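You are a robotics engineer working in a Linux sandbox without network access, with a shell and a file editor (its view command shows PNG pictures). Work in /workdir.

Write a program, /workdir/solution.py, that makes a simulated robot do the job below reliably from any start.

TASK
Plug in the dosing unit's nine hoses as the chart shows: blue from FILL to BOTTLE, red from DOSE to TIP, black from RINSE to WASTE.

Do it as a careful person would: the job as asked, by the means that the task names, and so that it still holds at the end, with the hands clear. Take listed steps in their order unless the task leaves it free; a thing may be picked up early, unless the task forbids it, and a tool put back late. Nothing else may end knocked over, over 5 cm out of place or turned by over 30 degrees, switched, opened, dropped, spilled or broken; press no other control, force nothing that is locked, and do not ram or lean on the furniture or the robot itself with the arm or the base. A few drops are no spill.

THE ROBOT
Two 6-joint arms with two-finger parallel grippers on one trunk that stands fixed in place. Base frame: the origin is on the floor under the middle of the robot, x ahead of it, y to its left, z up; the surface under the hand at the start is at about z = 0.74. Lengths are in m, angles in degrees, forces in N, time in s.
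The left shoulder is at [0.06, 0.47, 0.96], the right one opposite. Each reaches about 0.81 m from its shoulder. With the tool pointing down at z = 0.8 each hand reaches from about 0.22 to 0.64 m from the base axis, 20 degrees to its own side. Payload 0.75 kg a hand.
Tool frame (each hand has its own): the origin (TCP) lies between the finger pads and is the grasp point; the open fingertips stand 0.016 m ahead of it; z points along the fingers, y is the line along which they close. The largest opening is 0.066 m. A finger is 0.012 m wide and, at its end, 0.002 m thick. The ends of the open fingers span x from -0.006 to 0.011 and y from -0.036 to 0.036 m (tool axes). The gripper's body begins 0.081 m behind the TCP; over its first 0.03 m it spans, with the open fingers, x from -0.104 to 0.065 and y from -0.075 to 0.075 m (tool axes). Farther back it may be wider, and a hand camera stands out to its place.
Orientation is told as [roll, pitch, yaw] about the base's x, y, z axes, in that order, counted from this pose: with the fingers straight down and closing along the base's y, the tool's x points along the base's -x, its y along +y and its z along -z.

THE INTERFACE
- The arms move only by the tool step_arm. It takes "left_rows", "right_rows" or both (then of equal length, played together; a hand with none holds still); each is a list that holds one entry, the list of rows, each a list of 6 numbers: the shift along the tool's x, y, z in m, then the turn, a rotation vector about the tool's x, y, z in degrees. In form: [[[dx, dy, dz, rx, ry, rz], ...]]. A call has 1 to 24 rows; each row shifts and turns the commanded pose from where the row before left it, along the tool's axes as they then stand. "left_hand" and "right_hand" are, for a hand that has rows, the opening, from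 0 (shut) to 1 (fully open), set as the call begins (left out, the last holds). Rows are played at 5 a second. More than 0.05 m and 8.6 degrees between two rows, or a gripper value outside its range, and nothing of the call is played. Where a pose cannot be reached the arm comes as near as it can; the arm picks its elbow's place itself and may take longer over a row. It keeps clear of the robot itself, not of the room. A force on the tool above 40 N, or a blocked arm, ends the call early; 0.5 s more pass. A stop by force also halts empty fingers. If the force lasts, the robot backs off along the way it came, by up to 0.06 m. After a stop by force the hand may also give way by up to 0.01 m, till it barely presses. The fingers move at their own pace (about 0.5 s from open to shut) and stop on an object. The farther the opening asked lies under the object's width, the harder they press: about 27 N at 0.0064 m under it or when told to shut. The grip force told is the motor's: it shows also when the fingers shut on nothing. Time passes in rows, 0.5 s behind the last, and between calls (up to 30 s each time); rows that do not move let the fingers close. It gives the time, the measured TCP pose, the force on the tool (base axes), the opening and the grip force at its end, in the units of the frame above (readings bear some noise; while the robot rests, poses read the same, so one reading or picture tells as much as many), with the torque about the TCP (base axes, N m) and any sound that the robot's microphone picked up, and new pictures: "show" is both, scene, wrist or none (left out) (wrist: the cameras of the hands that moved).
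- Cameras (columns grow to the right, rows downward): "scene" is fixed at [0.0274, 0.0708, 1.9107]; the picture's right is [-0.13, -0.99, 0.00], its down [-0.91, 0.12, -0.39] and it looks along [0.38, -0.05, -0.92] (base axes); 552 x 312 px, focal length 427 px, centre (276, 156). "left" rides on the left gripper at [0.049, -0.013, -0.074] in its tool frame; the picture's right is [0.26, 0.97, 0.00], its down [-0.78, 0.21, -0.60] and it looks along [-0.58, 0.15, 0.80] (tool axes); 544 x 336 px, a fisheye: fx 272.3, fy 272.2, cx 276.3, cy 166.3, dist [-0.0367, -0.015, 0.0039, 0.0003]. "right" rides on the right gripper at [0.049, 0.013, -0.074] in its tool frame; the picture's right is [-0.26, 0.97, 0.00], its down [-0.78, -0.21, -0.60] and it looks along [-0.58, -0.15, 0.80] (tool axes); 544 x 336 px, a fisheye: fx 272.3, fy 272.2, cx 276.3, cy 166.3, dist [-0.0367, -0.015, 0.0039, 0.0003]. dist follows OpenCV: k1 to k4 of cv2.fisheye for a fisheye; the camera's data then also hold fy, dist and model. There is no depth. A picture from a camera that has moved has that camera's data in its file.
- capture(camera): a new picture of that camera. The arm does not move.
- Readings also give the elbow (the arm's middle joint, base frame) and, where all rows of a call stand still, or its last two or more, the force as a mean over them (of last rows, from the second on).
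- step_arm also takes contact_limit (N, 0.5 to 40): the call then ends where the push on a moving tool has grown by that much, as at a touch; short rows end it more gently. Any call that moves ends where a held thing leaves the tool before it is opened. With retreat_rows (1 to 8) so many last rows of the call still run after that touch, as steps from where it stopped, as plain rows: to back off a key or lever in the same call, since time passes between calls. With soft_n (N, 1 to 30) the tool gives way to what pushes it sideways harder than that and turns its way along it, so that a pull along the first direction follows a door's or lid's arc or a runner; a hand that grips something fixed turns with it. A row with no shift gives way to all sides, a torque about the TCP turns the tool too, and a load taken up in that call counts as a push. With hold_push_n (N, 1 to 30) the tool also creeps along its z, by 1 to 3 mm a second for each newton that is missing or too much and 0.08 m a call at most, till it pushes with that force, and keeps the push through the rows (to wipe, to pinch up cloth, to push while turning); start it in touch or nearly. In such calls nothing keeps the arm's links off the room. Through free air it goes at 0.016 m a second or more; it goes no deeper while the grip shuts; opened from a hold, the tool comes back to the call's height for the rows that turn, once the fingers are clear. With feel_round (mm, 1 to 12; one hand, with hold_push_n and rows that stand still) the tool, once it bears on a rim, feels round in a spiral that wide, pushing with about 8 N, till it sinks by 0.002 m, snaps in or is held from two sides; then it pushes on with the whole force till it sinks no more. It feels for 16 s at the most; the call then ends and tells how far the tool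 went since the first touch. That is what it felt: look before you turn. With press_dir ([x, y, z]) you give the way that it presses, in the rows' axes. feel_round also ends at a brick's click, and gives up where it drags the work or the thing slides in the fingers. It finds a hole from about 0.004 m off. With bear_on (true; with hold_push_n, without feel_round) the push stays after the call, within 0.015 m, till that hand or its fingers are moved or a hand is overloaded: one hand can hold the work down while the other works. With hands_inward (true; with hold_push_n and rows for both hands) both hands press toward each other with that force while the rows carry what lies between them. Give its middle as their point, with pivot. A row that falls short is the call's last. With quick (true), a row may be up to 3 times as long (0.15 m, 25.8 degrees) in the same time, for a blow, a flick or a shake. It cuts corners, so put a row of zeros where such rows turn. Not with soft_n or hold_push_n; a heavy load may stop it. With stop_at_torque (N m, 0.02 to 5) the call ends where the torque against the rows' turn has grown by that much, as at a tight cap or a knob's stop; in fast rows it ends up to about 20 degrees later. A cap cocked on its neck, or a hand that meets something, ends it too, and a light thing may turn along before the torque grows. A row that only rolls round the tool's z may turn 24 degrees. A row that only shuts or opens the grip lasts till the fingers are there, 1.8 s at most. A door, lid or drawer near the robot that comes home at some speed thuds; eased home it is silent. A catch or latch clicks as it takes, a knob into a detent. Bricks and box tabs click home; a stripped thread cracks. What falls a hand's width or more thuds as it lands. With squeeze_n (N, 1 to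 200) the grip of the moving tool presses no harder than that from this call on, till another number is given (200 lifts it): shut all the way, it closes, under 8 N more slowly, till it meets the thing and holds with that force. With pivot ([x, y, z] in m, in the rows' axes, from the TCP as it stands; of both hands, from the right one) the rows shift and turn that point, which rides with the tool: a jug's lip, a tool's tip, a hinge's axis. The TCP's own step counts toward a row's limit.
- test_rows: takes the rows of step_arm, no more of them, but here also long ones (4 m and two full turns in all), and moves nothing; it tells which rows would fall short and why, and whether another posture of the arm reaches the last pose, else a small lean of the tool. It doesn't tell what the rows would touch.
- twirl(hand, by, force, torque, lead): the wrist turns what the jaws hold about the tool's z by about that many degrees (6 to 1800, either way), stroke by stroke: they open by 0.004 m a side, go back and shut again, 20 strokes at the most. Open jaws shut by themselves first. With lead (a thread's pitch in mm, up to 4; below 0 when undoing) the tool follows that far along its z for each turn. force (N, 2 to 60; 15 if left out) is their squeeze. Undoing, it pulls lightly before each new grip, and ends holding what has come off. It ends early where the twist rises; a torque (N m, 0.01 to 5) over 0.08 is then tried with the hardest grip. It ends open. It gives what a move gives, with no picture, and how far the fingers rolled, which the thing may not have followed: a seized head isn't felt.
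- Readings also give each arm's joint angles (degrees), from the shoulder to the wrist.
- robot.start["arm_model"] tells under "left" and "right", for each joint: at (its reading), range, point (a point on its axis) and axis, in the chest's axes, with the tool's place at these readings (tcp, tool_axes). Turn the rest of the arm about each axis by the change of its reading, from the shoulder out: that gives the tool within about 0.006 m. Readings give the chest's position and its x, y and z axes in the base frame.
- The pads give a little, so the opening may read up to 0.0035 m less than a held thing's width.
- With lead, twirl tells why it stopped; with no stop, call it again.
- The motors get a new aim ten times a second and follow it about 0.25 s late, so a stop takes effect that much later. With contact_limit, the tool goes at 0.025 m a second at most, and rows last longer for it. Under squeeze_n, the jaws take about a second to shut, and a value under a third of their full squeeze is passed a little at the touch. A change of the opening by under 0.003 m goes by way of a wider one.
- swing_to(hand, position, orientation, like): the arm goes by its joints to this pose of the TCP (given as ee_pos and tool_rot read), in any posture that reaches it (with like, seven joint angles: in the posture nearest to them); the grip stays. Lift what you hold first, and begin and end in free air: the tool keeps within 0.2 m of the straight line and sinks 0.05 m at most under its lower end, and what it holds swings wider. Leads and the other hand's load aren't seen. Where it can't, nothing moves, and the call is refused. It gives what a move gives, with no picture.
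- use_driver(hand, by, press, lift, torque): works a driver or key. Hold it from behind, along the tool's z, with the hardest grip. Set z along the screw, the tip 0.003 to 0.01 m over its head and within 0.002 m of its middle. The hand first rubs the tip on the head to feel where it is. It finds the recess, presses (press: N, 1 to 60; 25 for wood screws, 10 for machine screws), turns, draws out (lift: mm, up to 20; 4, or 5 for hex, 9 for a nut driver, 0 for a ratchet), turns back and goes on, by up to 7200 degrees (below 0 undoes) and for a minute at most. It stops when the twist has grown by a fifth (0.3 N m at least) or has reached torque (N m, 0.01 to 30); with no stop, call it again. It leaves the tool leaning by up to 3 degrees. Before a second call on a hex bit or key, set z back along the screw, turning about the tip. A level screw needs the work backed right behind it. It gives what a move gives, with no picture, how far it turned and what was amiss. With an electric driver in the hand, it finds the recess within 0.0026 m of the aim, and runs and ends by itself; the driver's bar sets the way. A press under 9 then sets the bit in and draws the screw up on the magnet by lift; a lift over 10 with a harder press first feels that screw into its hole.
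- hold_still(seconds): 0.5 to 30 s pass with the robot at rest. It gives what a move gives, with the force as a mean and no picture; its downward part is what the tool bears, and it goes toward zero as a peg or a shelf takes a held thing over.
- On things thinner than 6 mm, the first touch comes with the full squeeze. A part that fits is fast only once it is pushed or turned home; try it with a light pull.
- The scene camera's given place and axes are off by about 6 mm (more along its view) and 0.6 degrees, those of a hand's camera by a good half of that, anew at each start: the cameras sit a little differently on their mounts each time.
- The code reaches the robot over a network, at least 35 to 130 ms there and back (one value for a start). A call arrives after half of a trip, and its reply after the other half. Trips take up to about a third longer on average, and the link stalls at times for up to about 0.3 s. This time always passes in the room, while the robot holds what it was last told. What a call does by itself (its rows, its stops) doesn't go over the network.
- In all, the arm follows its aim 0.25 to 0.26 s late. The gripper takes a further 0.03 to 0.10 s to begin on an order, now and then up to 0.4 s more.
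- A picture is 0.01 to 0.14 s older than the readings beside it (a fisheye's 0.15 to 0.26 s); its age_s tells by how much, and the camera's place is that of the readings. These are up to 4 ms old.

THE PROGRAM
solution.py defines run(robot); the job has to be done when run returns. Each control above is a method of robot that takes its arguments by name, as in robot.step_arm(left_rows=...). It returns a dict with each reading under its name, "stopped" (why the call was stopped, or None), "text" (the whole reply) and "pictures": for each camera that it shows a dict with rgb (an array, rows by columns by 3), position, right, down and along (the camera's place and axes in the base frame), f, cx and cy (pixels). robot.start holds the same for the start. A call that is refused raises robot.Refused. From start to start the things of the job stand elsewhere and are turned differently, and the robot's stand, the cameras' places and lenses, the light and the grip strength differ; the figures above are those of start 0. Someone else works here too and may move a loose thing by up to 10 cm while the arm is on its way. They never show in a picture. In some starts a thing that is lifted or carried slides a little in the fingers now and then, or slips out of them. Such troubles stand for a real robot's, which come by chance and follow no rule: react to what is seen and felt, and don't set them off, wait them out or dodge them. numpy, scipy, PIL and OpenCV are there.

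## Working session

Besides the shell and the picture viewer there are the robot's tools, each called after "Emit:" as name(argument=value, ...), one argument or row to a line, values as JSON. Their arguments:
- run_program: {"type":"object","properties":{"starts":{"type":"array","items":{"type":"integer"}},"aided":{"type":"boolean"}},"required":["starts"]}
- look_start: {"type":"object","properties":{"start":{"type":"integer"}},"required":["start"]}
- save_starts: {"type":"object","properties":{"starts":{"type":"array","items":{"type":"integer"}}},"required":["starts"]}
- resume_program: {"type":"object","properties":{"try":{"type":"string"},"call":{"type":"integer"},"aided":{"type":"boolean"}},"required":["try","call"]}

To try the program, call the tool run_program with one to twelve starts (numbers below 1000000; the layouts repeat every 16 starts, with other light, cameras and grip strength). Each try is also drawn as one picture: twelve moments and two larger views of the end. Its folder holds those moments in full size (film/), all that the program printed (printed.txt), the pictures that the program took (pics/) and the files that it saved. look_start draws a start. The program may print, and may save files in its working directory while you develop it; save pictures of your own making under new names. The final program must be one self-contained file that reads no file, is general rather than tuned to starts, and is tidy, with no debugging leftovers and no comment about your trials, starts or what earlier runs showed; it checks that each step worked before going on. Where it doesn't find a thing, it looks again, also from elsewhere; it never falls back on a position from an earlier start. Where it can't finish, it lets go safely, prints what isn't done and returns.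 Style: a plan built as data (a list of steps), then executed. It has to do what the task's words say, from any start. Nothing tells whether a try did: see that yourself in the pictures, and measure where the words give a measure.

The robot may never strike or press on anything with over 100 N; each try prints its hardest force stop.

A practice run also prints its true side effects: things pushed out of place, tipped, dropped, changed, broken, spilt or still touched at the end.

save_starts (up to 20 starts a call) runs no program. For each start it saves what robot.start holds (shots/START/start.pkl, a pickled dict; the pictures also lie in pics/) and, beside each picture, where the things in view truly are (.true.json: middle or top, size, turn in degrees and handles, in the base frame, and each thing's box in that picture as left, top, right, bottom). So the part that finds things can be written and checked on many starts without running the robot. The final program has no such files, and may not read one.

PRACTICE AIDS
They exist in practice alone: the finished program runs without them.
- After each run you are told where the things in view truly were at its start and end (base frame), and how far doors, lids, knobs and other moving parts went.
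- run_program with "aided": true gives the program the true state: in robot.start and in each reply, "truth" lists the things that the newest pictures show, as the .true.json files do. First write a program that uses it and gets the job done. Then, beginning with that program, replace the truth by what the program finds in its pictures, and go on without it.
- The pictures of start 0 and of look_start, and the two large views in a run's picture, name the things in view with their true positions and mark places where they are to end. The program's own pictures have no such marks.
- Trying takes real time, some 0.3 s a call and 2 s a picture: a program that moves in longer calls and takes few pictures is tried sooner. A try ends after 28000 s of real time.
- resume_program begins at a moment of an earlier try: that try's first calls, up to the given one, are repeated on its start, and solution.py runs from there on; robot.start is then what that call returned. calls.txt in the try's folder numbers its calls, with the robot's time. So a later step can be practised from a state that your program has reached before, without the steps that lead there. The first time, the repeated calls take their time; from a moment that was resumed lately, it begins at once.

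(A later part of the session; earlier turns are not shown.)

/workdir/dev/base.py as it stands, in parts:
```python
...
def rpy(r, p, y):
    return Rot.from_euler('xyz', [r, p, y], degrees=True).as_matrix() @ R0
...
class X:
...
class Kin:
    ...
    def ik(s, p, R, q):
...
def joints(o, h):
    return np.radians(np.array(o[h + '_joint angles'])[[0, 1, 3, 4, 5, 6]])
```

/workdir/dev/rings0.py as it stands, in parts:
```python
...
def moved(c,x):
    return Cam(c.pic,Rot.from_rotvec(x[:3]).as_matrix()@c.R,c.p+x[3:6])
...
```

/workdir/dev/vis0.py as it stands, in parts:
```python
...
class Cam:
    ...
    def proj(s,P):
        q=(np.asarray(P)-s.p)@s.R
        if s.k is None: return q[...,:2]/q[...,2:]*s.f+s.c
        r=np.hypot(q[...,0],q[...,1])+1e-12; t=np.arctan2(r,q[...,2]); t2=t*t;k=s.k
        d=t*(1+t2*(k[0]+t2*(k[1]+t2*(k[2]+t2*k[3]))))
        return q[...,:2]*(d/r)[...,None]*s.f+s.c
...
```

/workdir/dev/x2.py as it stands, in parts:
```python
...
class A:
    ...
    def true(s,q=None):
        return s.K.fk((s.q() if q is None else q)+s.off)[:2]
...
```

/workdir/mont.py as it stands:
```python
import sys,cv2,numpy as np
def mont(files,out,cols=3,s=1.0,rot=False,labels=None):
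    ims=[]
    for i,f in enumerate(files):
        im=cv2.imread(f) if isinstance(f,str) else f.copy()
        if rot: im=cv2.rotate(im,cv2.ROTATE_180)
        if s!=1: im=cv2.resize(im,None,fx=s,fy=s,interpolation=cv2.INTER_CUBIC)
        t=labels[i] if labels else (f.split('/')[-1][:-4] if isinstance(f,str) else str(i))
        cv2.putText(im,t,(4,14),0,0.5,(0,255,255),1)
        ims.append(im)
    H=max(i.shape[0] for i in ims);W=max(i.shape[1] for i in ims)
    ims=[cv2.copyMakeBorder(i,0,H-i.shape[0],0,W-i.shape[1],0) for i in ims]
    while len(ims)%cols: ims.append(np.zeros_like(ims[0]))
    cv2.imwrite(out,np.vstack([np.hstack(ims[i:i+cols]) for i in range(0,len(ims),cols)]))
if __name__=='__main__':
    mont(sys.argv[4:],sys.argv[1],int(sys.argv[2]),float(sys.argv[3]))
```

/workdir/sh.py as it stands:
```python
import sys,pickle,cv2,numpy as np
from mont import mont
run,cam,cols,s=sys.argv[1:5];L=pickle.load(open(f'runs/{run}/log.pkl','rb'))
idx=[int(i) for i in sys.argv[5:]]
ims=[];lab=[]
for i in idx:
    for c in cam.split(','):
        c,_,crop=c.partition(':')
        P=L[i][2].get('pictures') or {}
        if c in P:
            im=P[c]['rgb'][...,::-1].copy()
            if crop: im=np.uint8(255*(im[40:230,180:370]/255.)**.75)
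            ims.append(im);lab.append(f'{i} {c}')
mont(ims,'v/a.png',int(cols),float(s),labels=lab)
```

```bash
cut -c1-200 /workdir/runs/009_start0/printed.txt | head -70
```

```text
1 right  t 42.8 p [ 396.9 -224.4  786.9] err [ 2.2 -0.2 -0.1] [-0.  -0.4 -0.2] lag [-0.24 -0.34 -0.87  0.05  0.17 -0.32] F [-2.6, -2.4, 1.9] gap 0.013  []
   nose [-2.78 -0.4  -0.48] [ 0.04 -0.19  0.3 ]
   truth [0.402, -0.226, 0.775]
2 right  t 43.7 p [ 398.2 -224.3  787.5] err [ 3.5 -0.2  0.5] [ 0.  -0.5  0. ] lag [-0.24 -0.21 -1.06  0.01  0.26 -0.3 ] F [-6.0, -5.2, 1.6] gap 0.013  []
   nose [-1.48 -0.26  0.17] [-0.04 -0.09  0.07]
   truth [0.403, -0.226, 0.775]
3 right  t 44.5 p [ 398.9 -224.   787.9] err [4.3 0.2 0.9] [-0.1 -0.4 -0.2] lag [-0.4  -0.08 -1.08 -0.23 -0.1  -0.46] F [-8.7, -6.2, 2.4] gap 0.013  []
   nose [-0.74 -0.04  0.54] [ 0.06 -0.18  0.32]
   truth [0.404, -0.225, 0.775]
held [-0.24  0.57 14.13] [-0.06 -1.01 -0.02] 0.73 [0.3  0.1  0.51 0.82 0.49 0.24]
4 right  t 45.4 p [ 400.1 -223.6  787.3] err [5.5 0.6 0.3] [-0.3 -0.4 -0. ] lag [-0.61 -0.15 -0.91 -0.24 -0.61 -0.54] F [-9.8, -7.3, 6.1] gap 0.013  []
   nose [ 0.48  0.39 -0.06] [ 0.35 -0.17  0.12]
   truth [0.405, -0.225, 0.775]
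5 right  t 46.2 p [ 400.5 -223.9  787.3] err [5.9 0.3 0.3] [-0.5 -0.3  0.6] lag [-0.77 -0.17 -0.98 -0.42 -0.8   0.12] F [-10.7, -5.8, 5.7] gap 0.013  []
   nose [ 0.84  0.33 -0.13] [ 0.47 -0.28 -0.54]
   truth [0.406, -0.225, 0.775]
6 right  t 47.1 p [ 401.9 -223.6  787.2] err [7.2 0.6 0.2] [ 0.  -0.5 -0.2] lag [-0.9  -0.27 -1.02 -0.24 -0.72 -0.67] F [-8.1, -3.8, 5.0] gap 0.013  []
   nose [ 2.24  0.33 -0.13] [-0.02 -0.08  0.28]
   truth [0.407, -0.225, 0.775]
held [-0.    0.5  13.66] [-0.07 -1.57 -0.41] 0.76 [0.37 0.11 0.58 0.86 0.69 0.29]
7 right  t 48.0 p [ 402.2 -223.7  787.1] err [7.5 0.5 0.1] [ 0.  -0.5 -0.1] lag [-1.09 -0.27 -1.26 -0.01 -0.63 -1.2 ] F [-10.3, -5.2, 4.9] gap 0.013  []
   nose [ 2.54  0.28 -0.24] [-0.02 -0.08  0.18]
   truth [0.407, -0.225, 0.775]
8 right  t 48.8 p [ 402.5 -223.7  787.2] err [7.9 0.5 0.2] [ 0.  -0.5  0.4] lag [-1.21 -0.22 -1.55  0.06 -0.38 -1.08] F [-11.3, -4.2, 4.7] gap 0.013  []
   nose [ 2.9   0.5  -0.15] [-0.   -0.09 -0.31]
   truth [0.408, -0.225, 0.775]
9 right  t 49.7 p [ 403.3 -223.8  787.2] err [8.7 0.4 0.2] [ 0.  -0.5  0.5] lag [-1.3  -0.22 -1.74  0.05 -0.17 -0.91] F [-14.4, -6.6, 4.0] gap 0.013  []
   nose [ 3.7   0.43 -0.16] [ 0.   -0.09 -0.41]
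   truth [0.408, -0.225, 0.775]
held [-0.1   0.53 13.85] [-0.26 -2.5  -0.39] 0.73 [0.3  0.1  0.51 0.85 0.71 0.28]
10 right  t 50.5 p [ 404.4 -223.8  787.4] err [9.8 0.4 0.4] [-0.2 -0.4  0.4] lag [-1.44 -0.29 -1.69 -0.1  -0.36 -0.65] F [-13.9, -7.6, 4.7] gap 0.013  []
   nose [4.74 0.41 0.01] [ 0.2  -0.18 -0.33]
   truth [0.409, -0.225, 0.775]
11 right  t 51.4 p [ 406.1 -223.8  787.3] err [11.5  0.4  0.3] [-0.  -0.3  0.4] lag [-1.39 -0.39 -1.62 -0.62 -0.32  0.03] F [-14.3, -6.6, 2.5] gap 0.013  []
   nose [ 6.41  0.4  -0.15] [ 0.03 -0.28 -0.29]
   truth [0.411, -0.225, 0.775]
12 right  t 52.2 p [ 406.9 -223.8  787.2] err [12.2  0.4  0.2] [ 0.1 -0.5  0.1] lag [-1.53 -0.4  -1.84 -0.41 -0.11 -0.42] F [-12.5, -5.3, 2.0] gap 0.013  ['heard: snap']
   nose [ 7.24  0.27 -0.15] [-0.08 -0.08 -0.03]
   truth [0.412, -0.225, 0.775]
held [ 0.14  0.64 13.61] [ 0.65 -1.43 -0.38] 0.73 [0.33 0.1  0.54 0.82 0.67 0.28]
13 right  t 53.1 p [ 407.7 -223.6  787.3] err [13.1  0.6  0.3] [-0.  -0.5  0.2] lag [-1.68 -0.42 -1.96 -0.3  -0.07 -0.6 ] F [-15.4, -6.5, 0.6] gap 0.013  []
   nose [ 8.05  0.46 -0.05] [ 0.02 -0.08 -0.1 ]
   truth [0.413, -0.225, 0.775]
14 right  t 54.0 p [ 407.8 -223.5  787.3] err [13.2  0.7  0.3] [-0.1 -0.3  0.2] lag [-1.87 -0.43 -2.04 -0.58 -0.23 -0.4 ] F [-19.0, -7.7, 3.3] gap 0.013  []
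   nose [ 8.14  0.6  -0.14] [ 0.13 -0.27 -0.15]
   truth [0.413, -0.225, 0.775]
15 right  t 54.9 p [ 408.  -223.4  787.4] err [13.4  0.8  0.4] [-0.3 -0.1  0.1] lag [-2.1  -0.54 -1.83 -1.26 -0.85  0.05] F [-21.1, -7.3, 5.4] gap 0.013  []
   nose [ 8.26  0.58 -0.18] [ 0.33 -0.55  0.04]
   truth [0.413, -0.225, 0.775]
held [ 0.2   0.35 13.61] [ 0.11 -1.39 -0.42] 0.73 [0.31 0.12 0.54 0.94 0.77 0.33]
16 right  t 55.8 p [ 409.  -223.5  787.6] err [14.3  0.7  0.6] [-0.2 -0.3 -0.1] lag [-2.26 -0.62 -1.76 -1.4  -1.16 -0.1 ] F [-19.7, -4.8, 5.6] gap 0.013  []
   nose [9.29 0.38 0.13] [ 0.23 -0.35  0.2 ]
   truth [0.413, -0.225, 0.776]
17 right  t 56.6 p [ 409.2 -223.5  787.5] err [14.5  0.7  0.5] [-0.2 -0.3  0. ] lag [-2.47 -0.62 -1.81 -1.59 -1.44 -0.11] F [-22.6, -8.1, 6.5] gap 0.013  []
   nose [9.48 0.43 0.02] [ 0.23 -0.36  0.1 ]
   truth [0.413, -0.225, 0.776]
18 right  t 57.5 p [ 411.7 -223.2  787.7] err [17.   1.   0.7] [ 0.2 -0.5 -0. ] lag [-2.4  -0.69 -1.79 -1.68 -1.13 -0.16] F [-20.7, -5.7, 6.1] gap 0.013  []
   nose [12.05  0.8   0.35] [-0.24 -0.07  0.12]
   truth [0.413, -0.225, 0.776]
held [ 1.64  0.77 10.33] [-2.18  1.33 -1.66] 0.42 [0.78 0.16 1.12 1.03 0.73 0.44]
19 right  t 58.4 p [ 412.1 -223.3  787.7] err [17.4  0.9  0.7] [ 0.1 -0.6  0.5] lag [-2.58 -0.56 -2.12 -1.49 -0.84 -0.2 ] F [-23.5, -7.2, 4.6] gap 0.013  []
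   nose [12.44  0.92  0.39] [-0.14  0.02 -0.35]
   truth [0.413, -0.225, 0.776]
20 right  t 59.2 p [ 412.5 -223.4  787.7] err [17.8  0.7  0.7] [ 0.1 -0.7  0.4] lag [-2.78 -0.43 -2.47 -1.11 -0.54 -0.68] F [-24.3, -9.3, 6.1] gap 0.013  []
   nose [12.86  0.7   0.44] [-0.14  0.12 -0.26]
   truth [0.413, -0.225, 0.776]
21 right  t 60.0 p [ 413.8 -223.5  787.6] err [19.1  0.7  0.6] [-0.3 -0.6  0.3] lag [-3.   -0.54 -2.28 -0.99 -1.02 -0.76] F [-25.4, -8.4, 4.1] gap 0.013  []
   nose [14.14  0.49  0.27] [ 0.34 -0.06 -0.17]
   truth [0.413, -0.225, 0.776]
held [4.67 1.5  8.95] [ 2.07 -2.46  0.85] 0.47 [0.34 0.14 0.63 0.95 1.51 0.49]
```

```bash
cd /workdir && python3 sh.py 007_start0 scene 3 1 11 12 13 14 15 16 37 38; cat > t11.py <<'EOF'
import pickle,numpy as np,json
np.set_printoptions(linewidth=220,suppress=True,precision=3)
for i in range(16):
    o=pickle.load(open(f'shots/{i}/start.pkl','rb'))
    T=json.load(open(f'shots/{i}/pics/000_scene.true.json'))['things']
    print(i,o['left_ee_pos'],o['left_tool_rot'],o['right_ee_pos'],o['right_tool_rot'],o['chest position'],o['arm_model']['left']['point'][1],o['left_finger_gap'])
print({k:(v if k!='rgb' else 0) for k,v in o['pictures']['left'].items()})
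print(o.keys())
EOF
python3 t11.py; python3 mont.py v/b.png 4 .8 shots/{0..15}/pics/000_scene.png
```

```text
0 [0.3964, 0.4694, 1.0913] [0.1, 0.8, 0.0] [0.4185, -0.4292, 1.0964] [0.1, 0.9, 0.0] [0.0001, 0.0001, 0.96] [0.06, 0.47, 0.0] 0.066
1 [0.3956, 0.4698, 1.0583] [-0.1, 0.8, 0.2] [0.3903, -0.4585, 1.0642] [0.0, 0.7, 0.0] [-0.0, 0.0, 0.9599] [0.06, 0.47, 0.0] 0.066
2 [0.288, -0.0044, 1.0384] [0.9, 0.4, -0.3] [0.3301, -0.3879, 1.1396] [-0.1, 0.6, 0.0] [0.0001, 0.0, 0.96] [0.06, 0.47, 0.0] 0.0659
3 [0.2872, 0.0191, 1.0387] [0.9, 0.5, -0.3] [0.3282, -0.3262, 1.1034] [-0.4, 0.7, 0.1] [0.0, -0.0001, 0.96] [0.06, 0.47, 0.0] 0.0659
4 [0.2866, 0.0262, 1.0388] [0.8, 0.5, -0.3] [0.3599, -0.3908, 1.1462] [0.0, 0.7, 0.1] [-0.0, 0.0, 0.96] [0.06, 0.47, 0.0] 0.066
5 [0.3964, 0.4689, 1.0969] [0.1, 0.8, 0.0] [0.3988, -0.4237, 1.1022] [-0.1, 0.7, 0.0] [0.0, -0.0, 0.9601] [0.06, 0.47, 0.0] 0.0659
6 [0.2884, -0.0017, 1.0386] [0.9, 0.4, -0.3] [0.2759, -0.3152, 1.1693] [-0.4, 0.4, -0.1] [0.0001, -0.0, 0.9599] [0.06, 0.47, 0.0] 0.066
7 [0.3966, 0.4707, 1.1085] [0.0, 0.7, 0.0] [0.2852, -0.343, 1.1136] [-0.4, 0.6, 0.0] [0.0, 0.0001, 0.96] [0.06, 0.47, 0.0] 0.0659
8 [0.2881, 0.009, 1.0386] [0.9, 0.4, -0.3] [0.3638, -0.3623, 1.0782] [0.0, 0.7, 0.1] [0.0001, -0.0001, 0.9601] [0.06, 0.47, 0.0] 0.0659
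9 [0.3958, 0.4697, 1.0358] [0.1, 0.7, 0.0] [0.3544, -0.4107, 1.1585] [-0.3, 0.7, 0.0] [-0.0, 0.0002, 0.9601] [0.06, 0.47, 0.0] 0.066
10 [0.2866, 0.0274, 1.0383] [1.0, 0.5, -0.3] [0.3078, -0.2832, 1.1535] [-0.4, 0.5, 0.1] [0.0002, -0.0001, 0.9599] [0.06, 0.47, 0.0] 0.066
11 [0.2852, 0.0418, 1.0388] [0.9, 0.4, -0.3] [0.273, -0.2258, 1.1365] [-0.6, 0.5, 0.1] [0.0001, 0.0, 0.9599] [0.06, 0.47, 0.0] 0.0661
12 [0.2879, 0.0105, 1.0381] [0.9, 0.5, -0.3] [0.3751, -0.3723, 1.1062] [-0.2, 0.7, 0.1] [-0.0, -0.0, 0.96] [0.06, 0.47, 0.0] 0.066
13 [0.2869, 0.0233, 1.0384] [0.9, 0.6, -0.3] [0.3553, -0.3222, 1.1036] [-0.4, 0.7, 0.0] [-0.0001, 0.0, 0.9601] [0.06, 0.47, 0.0] 0.0659
14 [0.3954, 0.4691, 1.0351] [0.1, 0.8, 0.0] [0.2948, -0.2966, 1.1353] [-0.4, 0.5, 0.1] [0.0001, -0.0, 0.9599] [0.06, 0.47, 0.0] 0.0659
15 [0.2875, 0.0151, 1.0387] [0.9, 0.4, -0.3] [0.3518, -0.3469, 1.0932] [-0.3, 0.7, 0.1] [-0.0, 0.0, 0.96] [0.06, 0.47, 0.0] 0.0661
{'position': array([0.24 , 0.001, 1.113]), 'right': array([-0.252,  0.968,  0.017]), 'down': array([0.781, 0.193, 0.594]), 'along': array([ 0.572,  0.163, -0.804]), 'f': 272.3, 'cx': 276.3, 'cy': 166.3, 'fy': 272.2, 'dist': array([-0.037, -0.015,  0.004,  0.   ]), 'model': 'fisheye', 'age_s': 0.242, 'rgb': 0}
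dict_keys(['stopped', 'text', 'time', 'left_ee_pos', 'left_tool_rot', 'left_ft_force', 'left_ft_torque', 'left_finger_gap', 'left_finger_force', 'left_joint angles', 'left_elbow', 'right_ee_pos', 'right_tool_rot', 'right_ft_force', 'right_ft_torque', 'right_finger_gap', 'right_finger_force', 'right_joint angles', 'right_elbow', 'chest position', 'chest axes', 'pictures', 'arm_model'])
```

View /workdir/v/a.png

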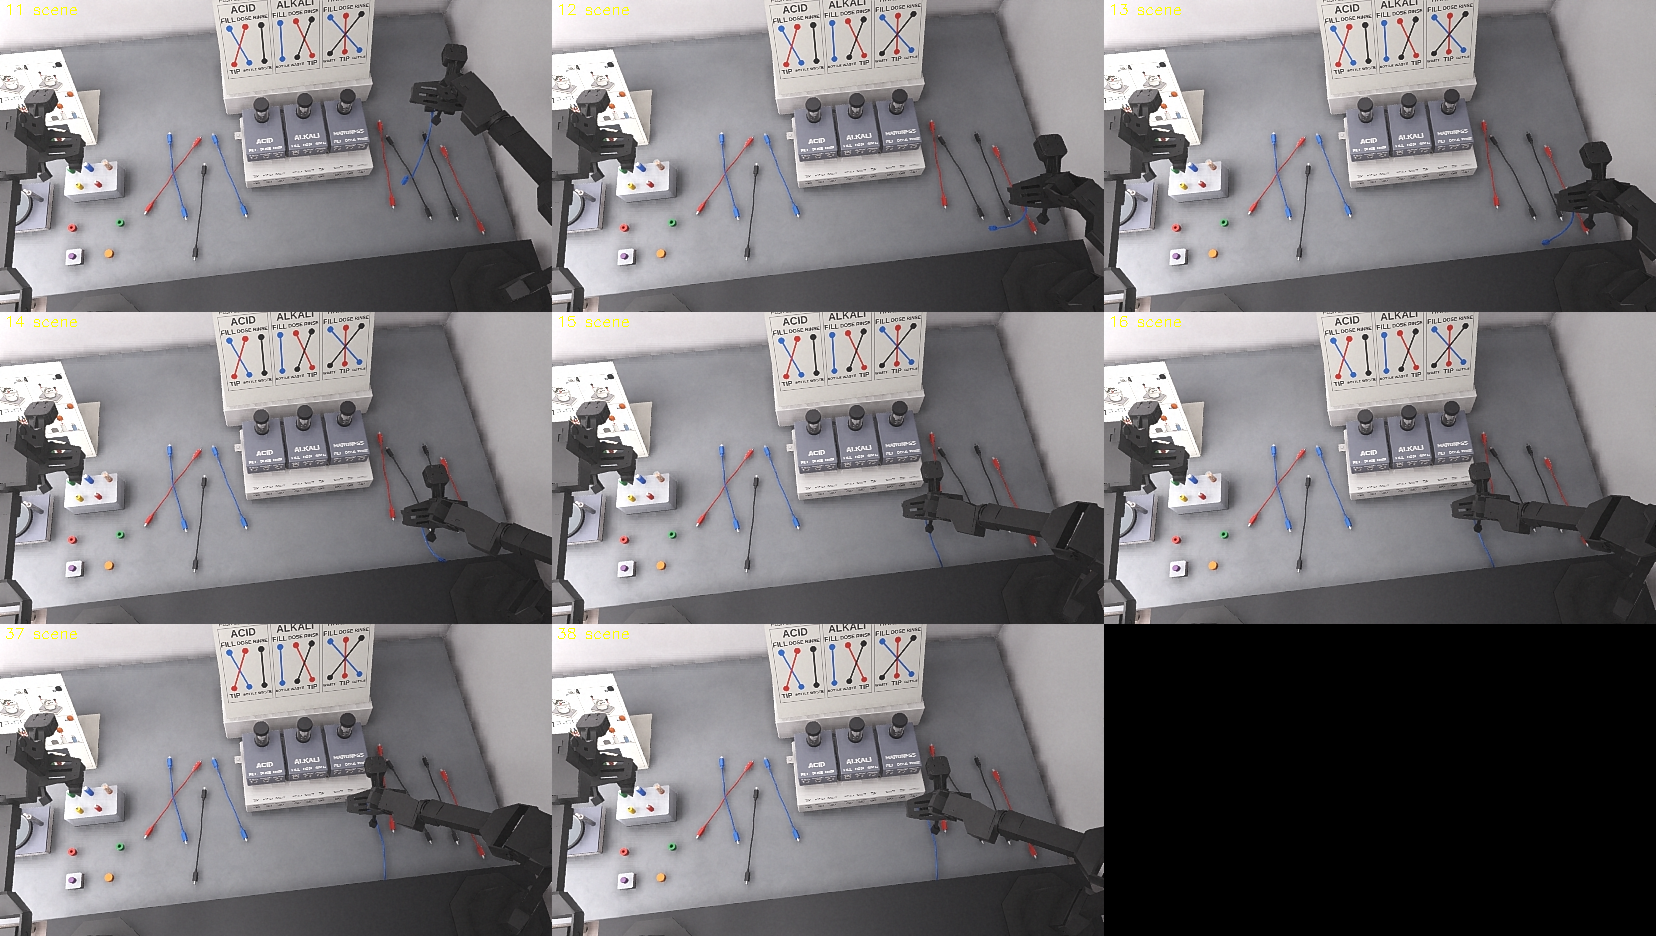

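View /workdir/v/b.png

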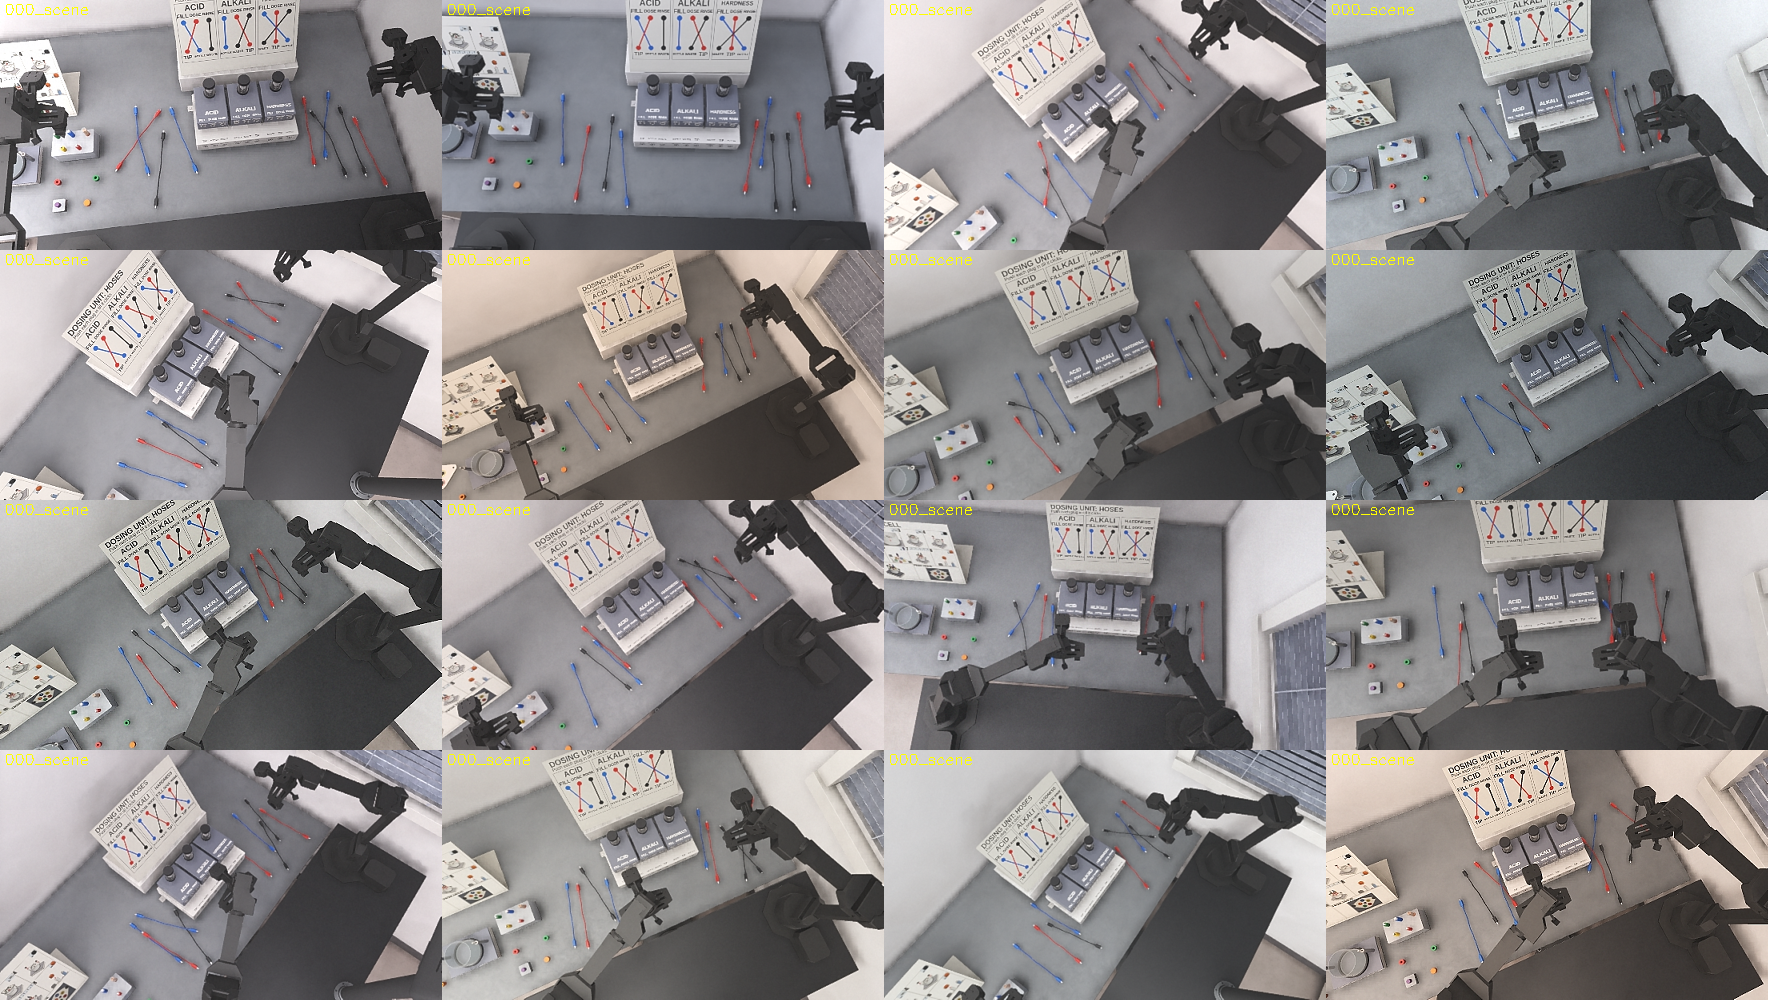

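```bash
cd /workdir && cat > t12.py <<'EOF'
import sys; sys.path.insert(0,'dev')
from base import *
np.set_printoptions(linewidth=220,suppress=True,precision=2)
L=pickle.load(open('runs/007_start0/log.pkl','rb'))
for i in (11,12,13,14,15,16,17):
    o=L[i][2];print(i,o['right_ee_pos'],[(t['name'][5:],t['centre'],t.get('tilt'),t.get('corners')) for t in o['truth'] if t['name'].startswith('blue') and t['centre'][1]<0])
for run in ('005_start0','005_start16','006_start0','007_start0'):
    L=pickle.load(open(f'runs/{run}/log.pkl','rb'));print(run)
    for h in ('left','right'):
        K=Kin(L[0][2]['arm_model'][h]);o=L[0][2];p,R=np.array(o[h+'_ee_pos']),rpy(*o[h+'_tool_rot']);qp=joints(o,h);D=[]
        for n,a,o in L[1:]:
            if n=='swing_to' and a['hand']==h: p,R=np.array(a['position']),rpy(*a['orientation'])
            elif n=='step_arm' and h+'_rows' in a:
                for r in a[h+'_rows'][0]:
                    pp,RR=p,R;p=p+R@r[:3];R=R@Rot.from_rotvec(r[3:],degrees=True).as_matrix()
            else: continue
            if o['stopped'] or 'out of reach' in o['text']: break
            q=K.ik(np.array(o[h+'_ee_pos']),rpy(*o[h+'_tool_rot']),joints(o,h));qc=K.ik(p,R,q)
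            if abs(o[h+'_ft_force'][0])<10.5 and abs(o[h+'_ft_force'][2])<8: D.append(np.r_[np.degrees(q-qp),np.degrees(qc-q),np.degrees(q)])
            qp=q
        D=np.array(D)
        if len(D)<5: continue
        for j in range(6):
            a=D[D[:,j]>.5][:,6+j];b=D[D[:,j]<-.5][:,6+j]
            print(' ',h,j,'plus',len(a),np.percentile(a,[10,50,90]) if len(a) else '','minus',len(b),np.percentile(b,[10,50,90]) if len(b) else '')
EOF
python3 t12.py
```

```text
11 [0.4938, -0.3769, 0.9998] [('hose', [0.418, -0.355, 0.919], None, [[0.481, -0.371, 0.989], [0.481, -0.371, 0.989], [0.375, -0.344, 0.83], [0.375, -0.344, 0.83]]), ('hose plug', [0.37, -0.343, 0.811], 16, None), ('hose plug', [0.5, -0.377, 0.988], 89, None)]
12 [0.2652, -0.3977, 1.015] [('hose', [0.225, -0.399, 0.92], None, [[0.217, -0.398, 0.945], [0.254, -0.4, 1.004], [0.254, -0.4, 1.004], [0.217, -0.398, 0.931]]), ('hose plug', [0.234, -0.396, 0.802], 13, None), ('hose plug', [0.274, -0.4, 1.004], 91, None)]
13 [0.2627, -0.3982, 0.9865] [('hose', [0.213, -0.4, 0.893], None, [[0.202, -0.4, 0.795], [0.251, -0.4, 0.975], [0.251, -0.4, 0.975], [0.202, -0.4, 0.795]]), ('hose plug', [0.203, -0.4, 0.775], 3, None), ('hose plug', [0.272, -0.399, 0.976], 91, None)]
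14 [0.2947, -0.3381, 0.8759] [('hose', [0.206, -0.36, 0.842], None, [[0.182, -0.402, 0.779], [0.282, -0.333, 0.864], [0.282, -0.333, 0.864], [0.177, -0.374, 0.843]]), ('hose plug', [0.19, -0.403, 0.76], 21, None), ('hose plug', [0.302, -0.333, 0.864], 90, None)]
15 [0.3464, -0.2398, 0.8118] [('hose', [0.24, -0.25, 0.765], None, [[0.164, -0.273, 0.709], [0.331, -0.231, 0.799], [0.331, -0.231, 0.799], [0.164, -0.273, 0.709]]), ('hose plug', [0.351, -0.231, 0.8], 90, None)]
16 [0.3555, -0.2391, 0.7822] [('hose', [0.244, -0.25, 0.752], None, [[0.16, -0.273, 0.712], [0.339, -0.23, 0.77], [0.339, -0.23, 0.77], [0.16, -0.273, 0.712]]), ('hose plug', [0.359, -0.23, 0.77], 90, None)]
17 [0.3735, -0.2378, 0.7817] [('hose', [0.26, -0.245, 0.754], None, [[0.167, -0.266, 0.728], [0.357, -0.229, 0.769], [0.357, -0.229, 0.769], [0.167, -0.266, 0.728]]), ('hose plug', [0.377, -0.229, 0.769], 90, None)]
005_start0
  left 0 plus 7 [-0.03  0.07  0.13] minus 7 [-0.38  0.05  0.17]
  left 1 plus 7 [-0.51 -0.21 -0.1 ] minus 9 [-1.95 -1.75 -0.48]
  left 2 plus 12 [0.04 0.21 0.51] minus 12 [-0.63 -0.39 -0.11]
  left 3 plus 13 [0.81 1.1  1.69] minus 14 [0.39 1.06 1.32]
  left 4 plus 20 [-0.45 -0.23  0.04] minus 16 [-0.71 -0.42 -0.18]
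  left 5 plus 16 [-0.95 -0.33  0.  ] minus 17 [-1.61 -0.59 -0.26]
005_start16
  left 0 plus 6 [-0.08  0.18  0.29] minus 7 [-0.32  0.24  0.4 ]
  left 1 plus 7 [-0.5  -0.18 -0.13] minus 7 [-2.02 -1.76 -0.02]
  left 2 plus 13 [0.04 0.36 0.58] minus 12 [-0.51 -0.33 -0.15]
  left 3 plus 15 [0.98 1.15 1.26] minus 15 [0.41 1.02 1.29]
  left 4 plus 20 [-0.35 -0.18  0.07] minus 16 [-0.53 -0.41 -0.2 ]
  left 5 plus 20 [-0.89 -0.48  0.21] minus 15 [-0.78 -0.49 -0.18]
006_start0
  right 0 plus 7 [0.06 0.23 0.46] minus 7 [-0.27 -0.15  0.02]
  right 1 plus 10 [-0.51 -0.43 -0.24] minus 4 [-1.72 -1.69 -1.66]
  right 2 plus 8 [-0.03  0.16  0.24] minus 8 [-0.71 -0.55 -0.43]
  right 3 plus 6 [-0.44  0.16  0.68] minus 11 [-0.91 -0.35  0.01]
  right 4 plus 4 [-0.2  -0.05  0.22] minus 9 [-0.49 -0.23  0.07]
  right 5 plus 11 [-0.09  0.24  0.89] minus 8 [-0.59 -0.23  0.32]
007_start0
  right 0 plus 7 [0.   0.14 0.23] minus 8 [-0.29 -0.16 -0.05]
  right 1 plus 12 [-0.35 -0.23 -0.16] minus 7 [-1.79 -1.5  -1.07]
  right 2 plus 11 [-0.28 -0.11  0.23] minus 11 [-1.15 -0.92 -0.84]
  right 3 plus 11 [-0.4  -0.04  0.04] minus 11 [-0.73 -0.35  0.04]
  right 4 plus 7 [-0.17  0.21  0.23] minus 12 [-0.44 -0.12 -0.08]
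  right 5 plus 12 [-0.09  0.23  0.42] minus 11 [-0.27  0.07  0.26]
```

```bash
cd /workdir && python3 - <<'EOF'
import pickle,cv2,numpy as np
from mont import mont
o=pickle.load(open('shots/0/start.pkl','rb'));o2=pickle.load(open('shots/9/start.pkl','rb'))
f=lambda im:cv2.resize(np.uint8(255*np.clip(im[...,::-1]/200.,0,1)**.6),None,fx=2,fy=2,interpolation=cv2.INTER_CUBIC)
ims=[f(o['pictures']['right']['rgb']),f(o['pictures']['left']['rgb'][:,::-1]),f(o2['pictures']['right']['rgb']),f(o2['pictures']['left']['rgb'][:,::-1])]
mont(ims,'v/a.png',2,.85)
for k in (0,1,2,9):
  o=pickle.load(open(f'shots/{k}/start.pkl','rb'))
  for h in ('left','right'): p=o['pictures'][h];print(p['f'],p['fy'],p['cx'],p['cy'],list(p['dist']),list(p['right']),list(p['position']))
EOF
```

```text
272.3 272.2 276.3 166.3 [np.float64(-0.0367), np.float64(-0.015), np.float64(0.0039), np.float64(0.0003)] [np.float64(-0.2567), np.float64(0.9665), np.float64(0.0041)] [np.float64(0.3496), np.float64(0.4566), np.float64(1.1663)]
272.3 272.2 276.3 166.3 [np.float64(-0.0367), np.float64(-0.015), np.float64(0.0039), np.float64(0.0003)] [np.float64(0.2559), np.float64(0.9667), np.float64(-0.0031)] [np.float64(0.3717), np.float64(-0.4162), np.float64(1.1709)]
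272.3 272.2 276.3 166.3 [np.float64(-0.0367), np.float64(-0.015), np.float64(0.0039), np.float64(0.0003)] [np.float64(-0.2574), np.float64(0.9663), np.float64(0.0036)] [np.float64(0.349), np.float64(0.457), np.float64(1.1336)]
272.3 272.2 276.3 166.3 [np.float64(-0.0367), np.float64(-0.015), np.float64(0.0039), np.float64(0.0003)] [np.float64(0.2585), np.float64(0.966), np.float64(-0.0019)] [np.float64(0.3431), np.float64(-0.4456), np.float64(1.1386)]
272.3 272.2 276.3 166.3 [np.float64(-0.0367), np.float64(-0.015), np.float64(0.0039), np.float64(0.0003)] [np.float64(-0.2487), np.float64(0.9685), np.float64(0.0152)] [np.float64(0.2393), np.float64(-0.0184), np.float64(1.1129)]
272.3 272.2 276.3 166.3 [np.float64(-0.0367), np.float64(-0.015), np.float64(0.0039), np.float64(0.0003)] [np.float64(0.2575), np.float64(0.9663), np.float64(-0.005)] [np.float64(0.2817), np.float64(-0.3751), np.float64(1.214)]
272.3 272.2 276.3 166.3 [np.float64(-0.0367), np.float64(-0.015), np.float64(0.0039), np.float64(0.0003)] [np.float64(-0.255), np.float64(0.9669), np.float64(0.005)] [np.float64(0.348), np.float64(0.456), np.float64(1.1103)]
272.3 272.2 276.3 166.3 [np.float64(-0.0367), np.float64(-0.015), np.float64(0.0039), np.float64(0.0003)] [np.float64(0.2563), np.float64(0.9665), np.float64(-0.0075)] [np.float64(0.306), np.float64(-0.3977), np.float64(1.2331)]
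```

View /workdir/v/a.png

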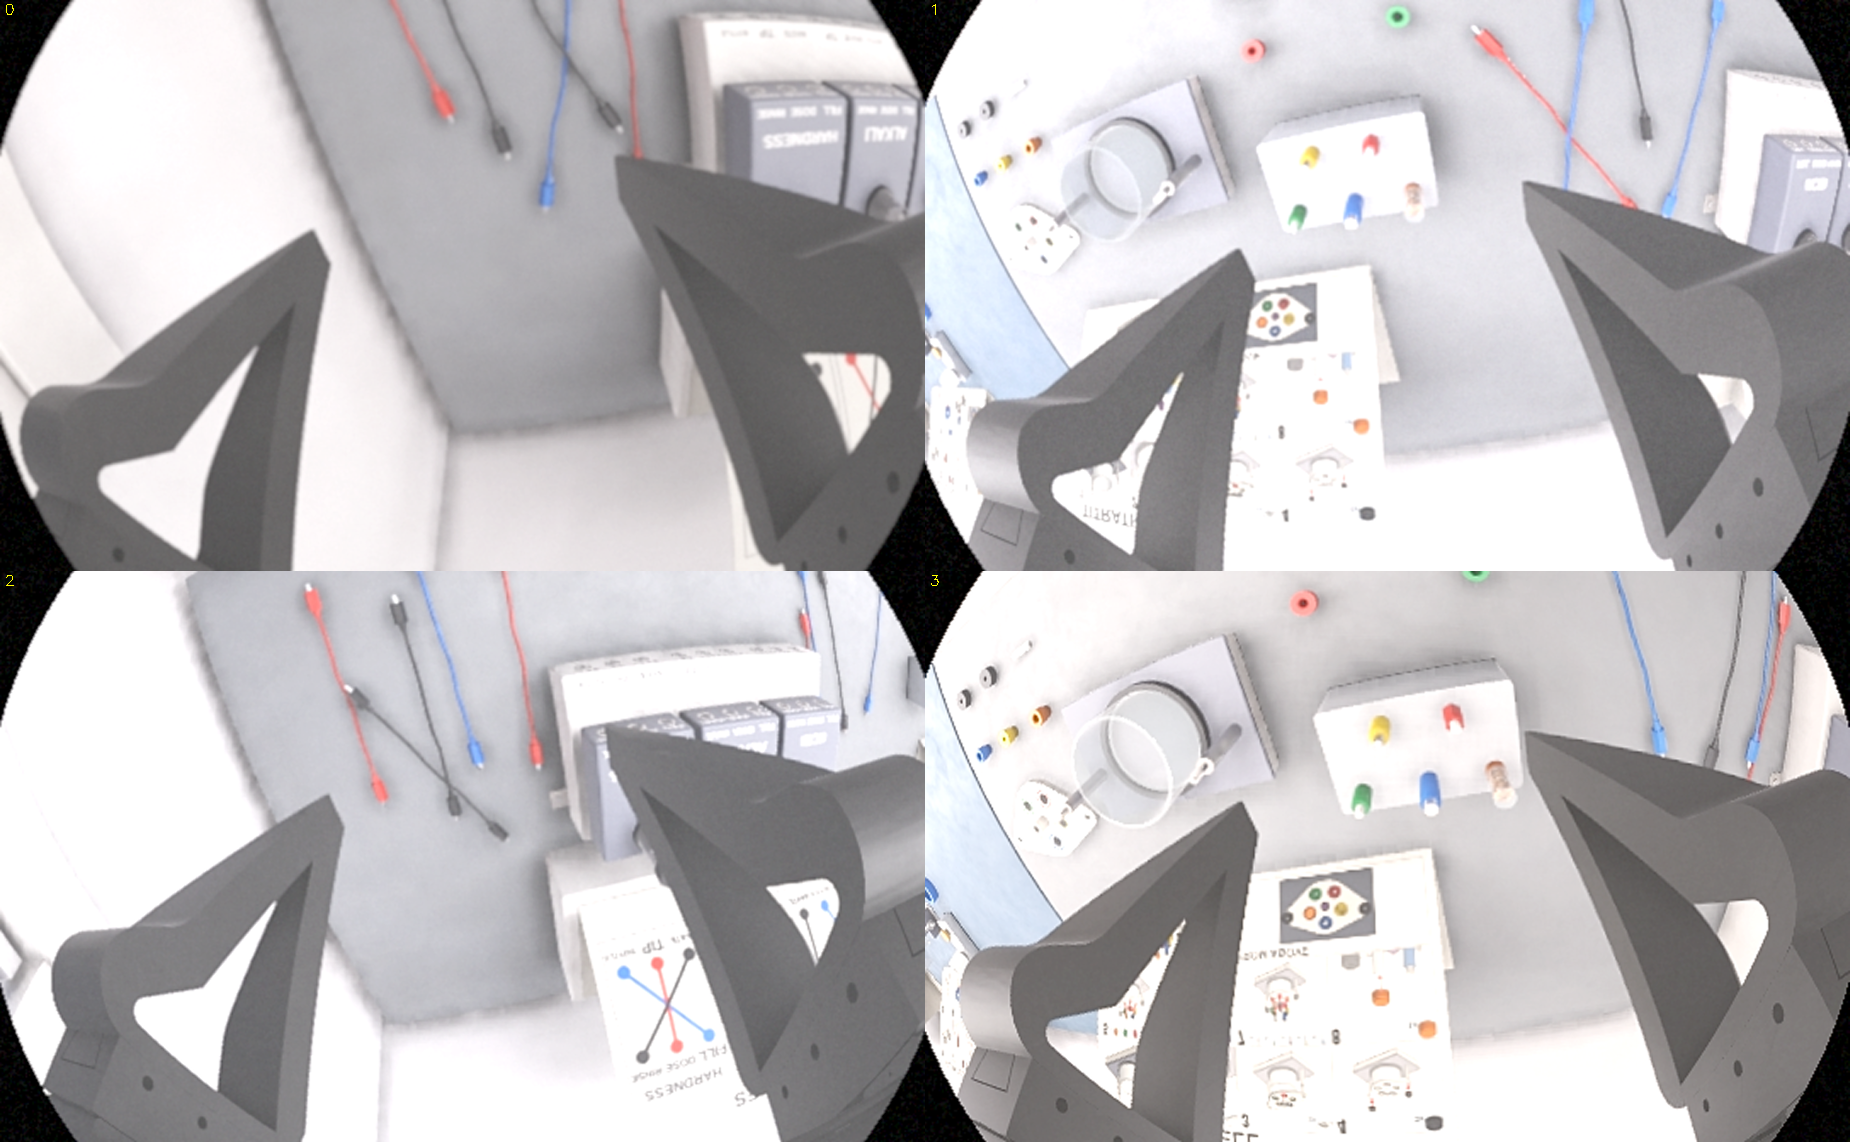

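```bash
cd /workdir && cat > t13.py <<'EOF'
import sys; sys.path.insert(0,'dev')
from rings0 import *
from base import *
from mont import mont
np.set_printoptions(linewidth=220,suppress=True,precision=2)
def toolcam(o,h):
    c=Cam(o['pictures'][h]);R=rpy(*o[h+'_tool_rot']);p=np.array(o[h+'_ee_pos'])
    return Cam(c.pic,R.T@c.R,R.T@(c.p-p))
D=[]
for i in range(16):
    o=pickle.load(open(f'shots/{i}/start.pkl','rb'))
    for h in ('left','right'): D.append((toolcam(o,h),1 if h=='right' else -1,i))
print(np.mean([d[0].p for d in D[1::2]],0),np.mean([d[0].R for d in D[1::2]],0)*1000)
# right camera's convention, mm: rows = segments (a,b), inside point
tipa,tipb,fr,oa,ob=[-3,33,16],[4.8,33,16],[-14,33,-45],[8.2,34,16],[15.5,49,-20]
G=np.array([[np.array(a)*[1,s,1],np.array(b)*[1,s,1]] for s in (1,-1) for a,b in ((tipa,fr),(tipa,tipb),(oa,ob))],float)/1000
INS=np.array([[2,40*s,-12] for s in (1,1,1,-1,-1,-1)])/1000
TT=[np.linspace(*a) for a in ((.05,1,20),(.25,.75,8),(.08,1,14))*2]
def pts(G,s):
    P=np.vstack([g[0]+t[:,None]*(g[1]-g[0]) for g,t in zip(G,TT)]);T=np.vstack([0*t[:,None]+(g[1]-g[0]) for g,t in zip(G,TT)]);I=np.vstack([0*t[:,None]+g for g,t in zip(INS,TT)])
    return P*[1,s,1],T*[1,s,1],I*[1,s,1]
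def edges(c,G,sd,w):
    P,T,I=pts(G,sd);uv=c.proj(P);t=c.proj(P+T*1e-3)-uv;n=t[:,::-1]*[1,-1];n/=np.linalg.norm(n,axis=1)[:,None]
    n*=-np.sign(((c.proj(I)-uv)*n).sum(1))[:,None]
    s=np.arange(-w-3,w+3.01,.5);q=(uv[:,None]+n[:,None]*s[None,:,None]).astype(np.float32)
    v=cv2.remap(c.rgb.astype(np.float32).mean(2),q[...,0],q[...,1],cv2.INTER_LINEAR)
    d=ndi.gaussian_filter1d(v,2,axis=1,order=1)*2;i=(d[:,6:-6]).argmax(1)+6;r=np.arange(len(i))
    sub=.5*(d[r,i-1]-d[r,i+1])/np.minimum(d[r,i-1]-2*d[r,i]+d[r,i+1],-1e-9)
    ok=(d[r,i]>5)&(np.abs(sub)<.7)&(v[r,i-5]<75)
    return np.nonzero(ok)[0],(uv+n*(s[i]+sub*.5)[:,None])[ok],n[ok]
G0=G.copy();X=np.zeros((len(D),6));SG=np.array([.005]*3+[.003]*3)
for it,w in enumerate((25,25,18,14,10,8,5,4,3,3,3,3)):
    E=[edges(moved(d[0],x),G,d[1],w) for d,x in zip(D,X)]
    H=np.zeros((36+6*len(D),)*2);b=np.zeros(len(H));rr=[]
    for k,(d,e) in enumerate(zip(D,E)):
        f=lambda z:((moved(d[0],z[36:]).proj(pts(z[:36].reshape(6,2,3),d[1])[0][e[0]])-e[1])*e[2]).sum(1)/.5
        z=np.r_[G.ravel(),X[k]];r=f(z);J=np.array([(f(z+1e-6*u)-r)/1e-6 for u in np.eye(42)]).T;wt=1/(1+(r/w*1.5)**2);idx=np.r_[0:36,36+6*k:42+6*k]
        H[np.ix_(idx,idx)]+=J.T@(J*wt[:,None]);b[idx]+=J.T@(r*wt);rr.append(r)
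    pw=np.r_[np.ones(36)/.002**2,np.tile(1/SG**2,len(D))];H+=np.diag(pw);b+=pw*np.r_[(G-G0).ravel(),X.ravel()]
    dz=-np.linalg.solve(H,b);G=G+dz[:36].reshape(6,2,3);X=X+dz[36:].reshape(-1,6);print(w,np.median(np.abs(np.concatenate(rr)))*.5,np.mean([len(r) for r in rr]))
print(G.reshape(6,6)*1000)
print(np.degrees(X[:,:3]).T,X[:,3:].T*1000,sep='\n');print('mean',np.degrees(X[:,:3]).mean(0),X[:,3:].mean(0)*1000,'sd',np.degrees(X[:,:3]).std(0),X[:,3:].std(0)*1000)
pickle.dump((G,X),open('v/fing.pkl','wb'))
ims=[]
for j in (0,1,6,9):
    c=moved(D[j][0],X[j]);im=cv2.resize(c.rgb[...,::-1],None,fx=1.5,fy=1.5)
    for u in c.proj(pts(G,D[j][1])[0]): cv2.circle(im,tuple(np.int32((u+.5)*1.5)),1,(0,255,0),-1)
    ims.append(im)
mont(ims,'v/a.png',2)
EOF
python3 t13.py
```

```text
[ 0.05  0.01 -0.07] [[-255.89 -775.71 -576.88]
 [ 966.7  -205.36 -152.67]
 [  -0.05 -596.74  802.43]]
25 5.1504044383764285 72.96875
25 0.40575604140757854 73.375
18 0.20745854079724393 73.9375
14 0.16855829954147133 74.03125
10 0.14468081295488996 73.90625
8 0.1314331367611844 74.0
5 0.1172179654240565 74.75
4 0.11671448498963502 75.0
3 0.11153309419751292 74.8125
3 0.1088123917579675 74.90625
3 0.10693398863076484 74.90625
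3 0.10994001477956465 75.1875
[[  0.15  32.52  15.06 -16.81  36.84 -43.9 ]
 [ -2.97  32.86  14.     4.82  32.49  14.03]
 [  8.8   33.96  16.11  16.09  49.07 -19.85]
 [ -1.85 -32.71  15.65 -18.98 -36.   -43.39]
 [ -3.09 -32.02  14.31   4.62 -31.14  14.23]
 [  8.42 -34.2   16.13  16.09 -48.5  -20.07]]
[[-0.11  0.05 -0.07  0.3  -0.14 -0.27 -0.12 -0.27 -0.15  0.02 -0.03  0.43 -0.36 -0.01  0.01 -0.11 -0.03  0.08  0.01 -0.13  0.4   0.12  0.23  0.08 -0.09 -0.38  0.08 -0.09  0.07  0.18 -0.01 -0.27]
 [ 0.46 -0.1  -0.2  -0.01  0.07  0.11 -0.08 -0.16  0.16 -0.03 -0.38  0.15 -0.06  0.32 -0.26 -0.39 -0.21  0.07  0.46  0.54 -0.15  0.17  0.06 -0.11  0.26 -0.1  -0.15 -0.22  0.02 -0.07 -0.12 -0.05]
 [ 0.22  0.2   0.01 -0.05  0.49  0.17 -0.29  0.16  1.03  0.34  0.02  0.1   0.06 -0.22 -0.03  0.13  0.07  0.03 -0.5   0.13  0.17  0.01 -0.11  0.38 -0.51  0.18  0.95  0.15 -0.26 -0.01 -0.03 -0.27]]
[[ 5.1  -1.43  1.58 -0.87  0.14 -1.34  2.05  0.09  1.7  -0.36 -6.47  3.39  4.67 -2.35 -0.99 -0.48 -3.32  1.89  0.95 -0.48 -5.02  2.83  4.36 -3.63  1.63 -1.61 -1.17  0.26 -0.78 -2.64  2.01  4.15]
 [-0.05  0.6  -0.66 -3.67 -2.48  1.56  1.52 -0.21  6.43 -0.78  0.64 -2.4   2.45  0.77  1.11  2.23 -0.61 -0.12  1.38  0.7  -0.94 -1.39 -2.5  -2.83 -0.87 -0.51  1.01 -2.13 -1.47  1.22 -0.39  4.36]
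 [ 2.38  4.94 -5.26  0.89 -1.7   4.15 -5.    3.67  6.28  2.63  4.81 -4.07 -2.9  -1.03  5.87  0.77  1.64  3.38 -1.4  -3.75  2.8  -2.92  2.34  7.8  -5.29 -4.74  0.74 -1.84  2.65 -0.54  1.19 -5.64]]
mean [-0.02 -0.    0.08] [0.12 0.06 0.4 ] sd [0.19 0.22 0.32] [2.73 2.06 3.75]
```

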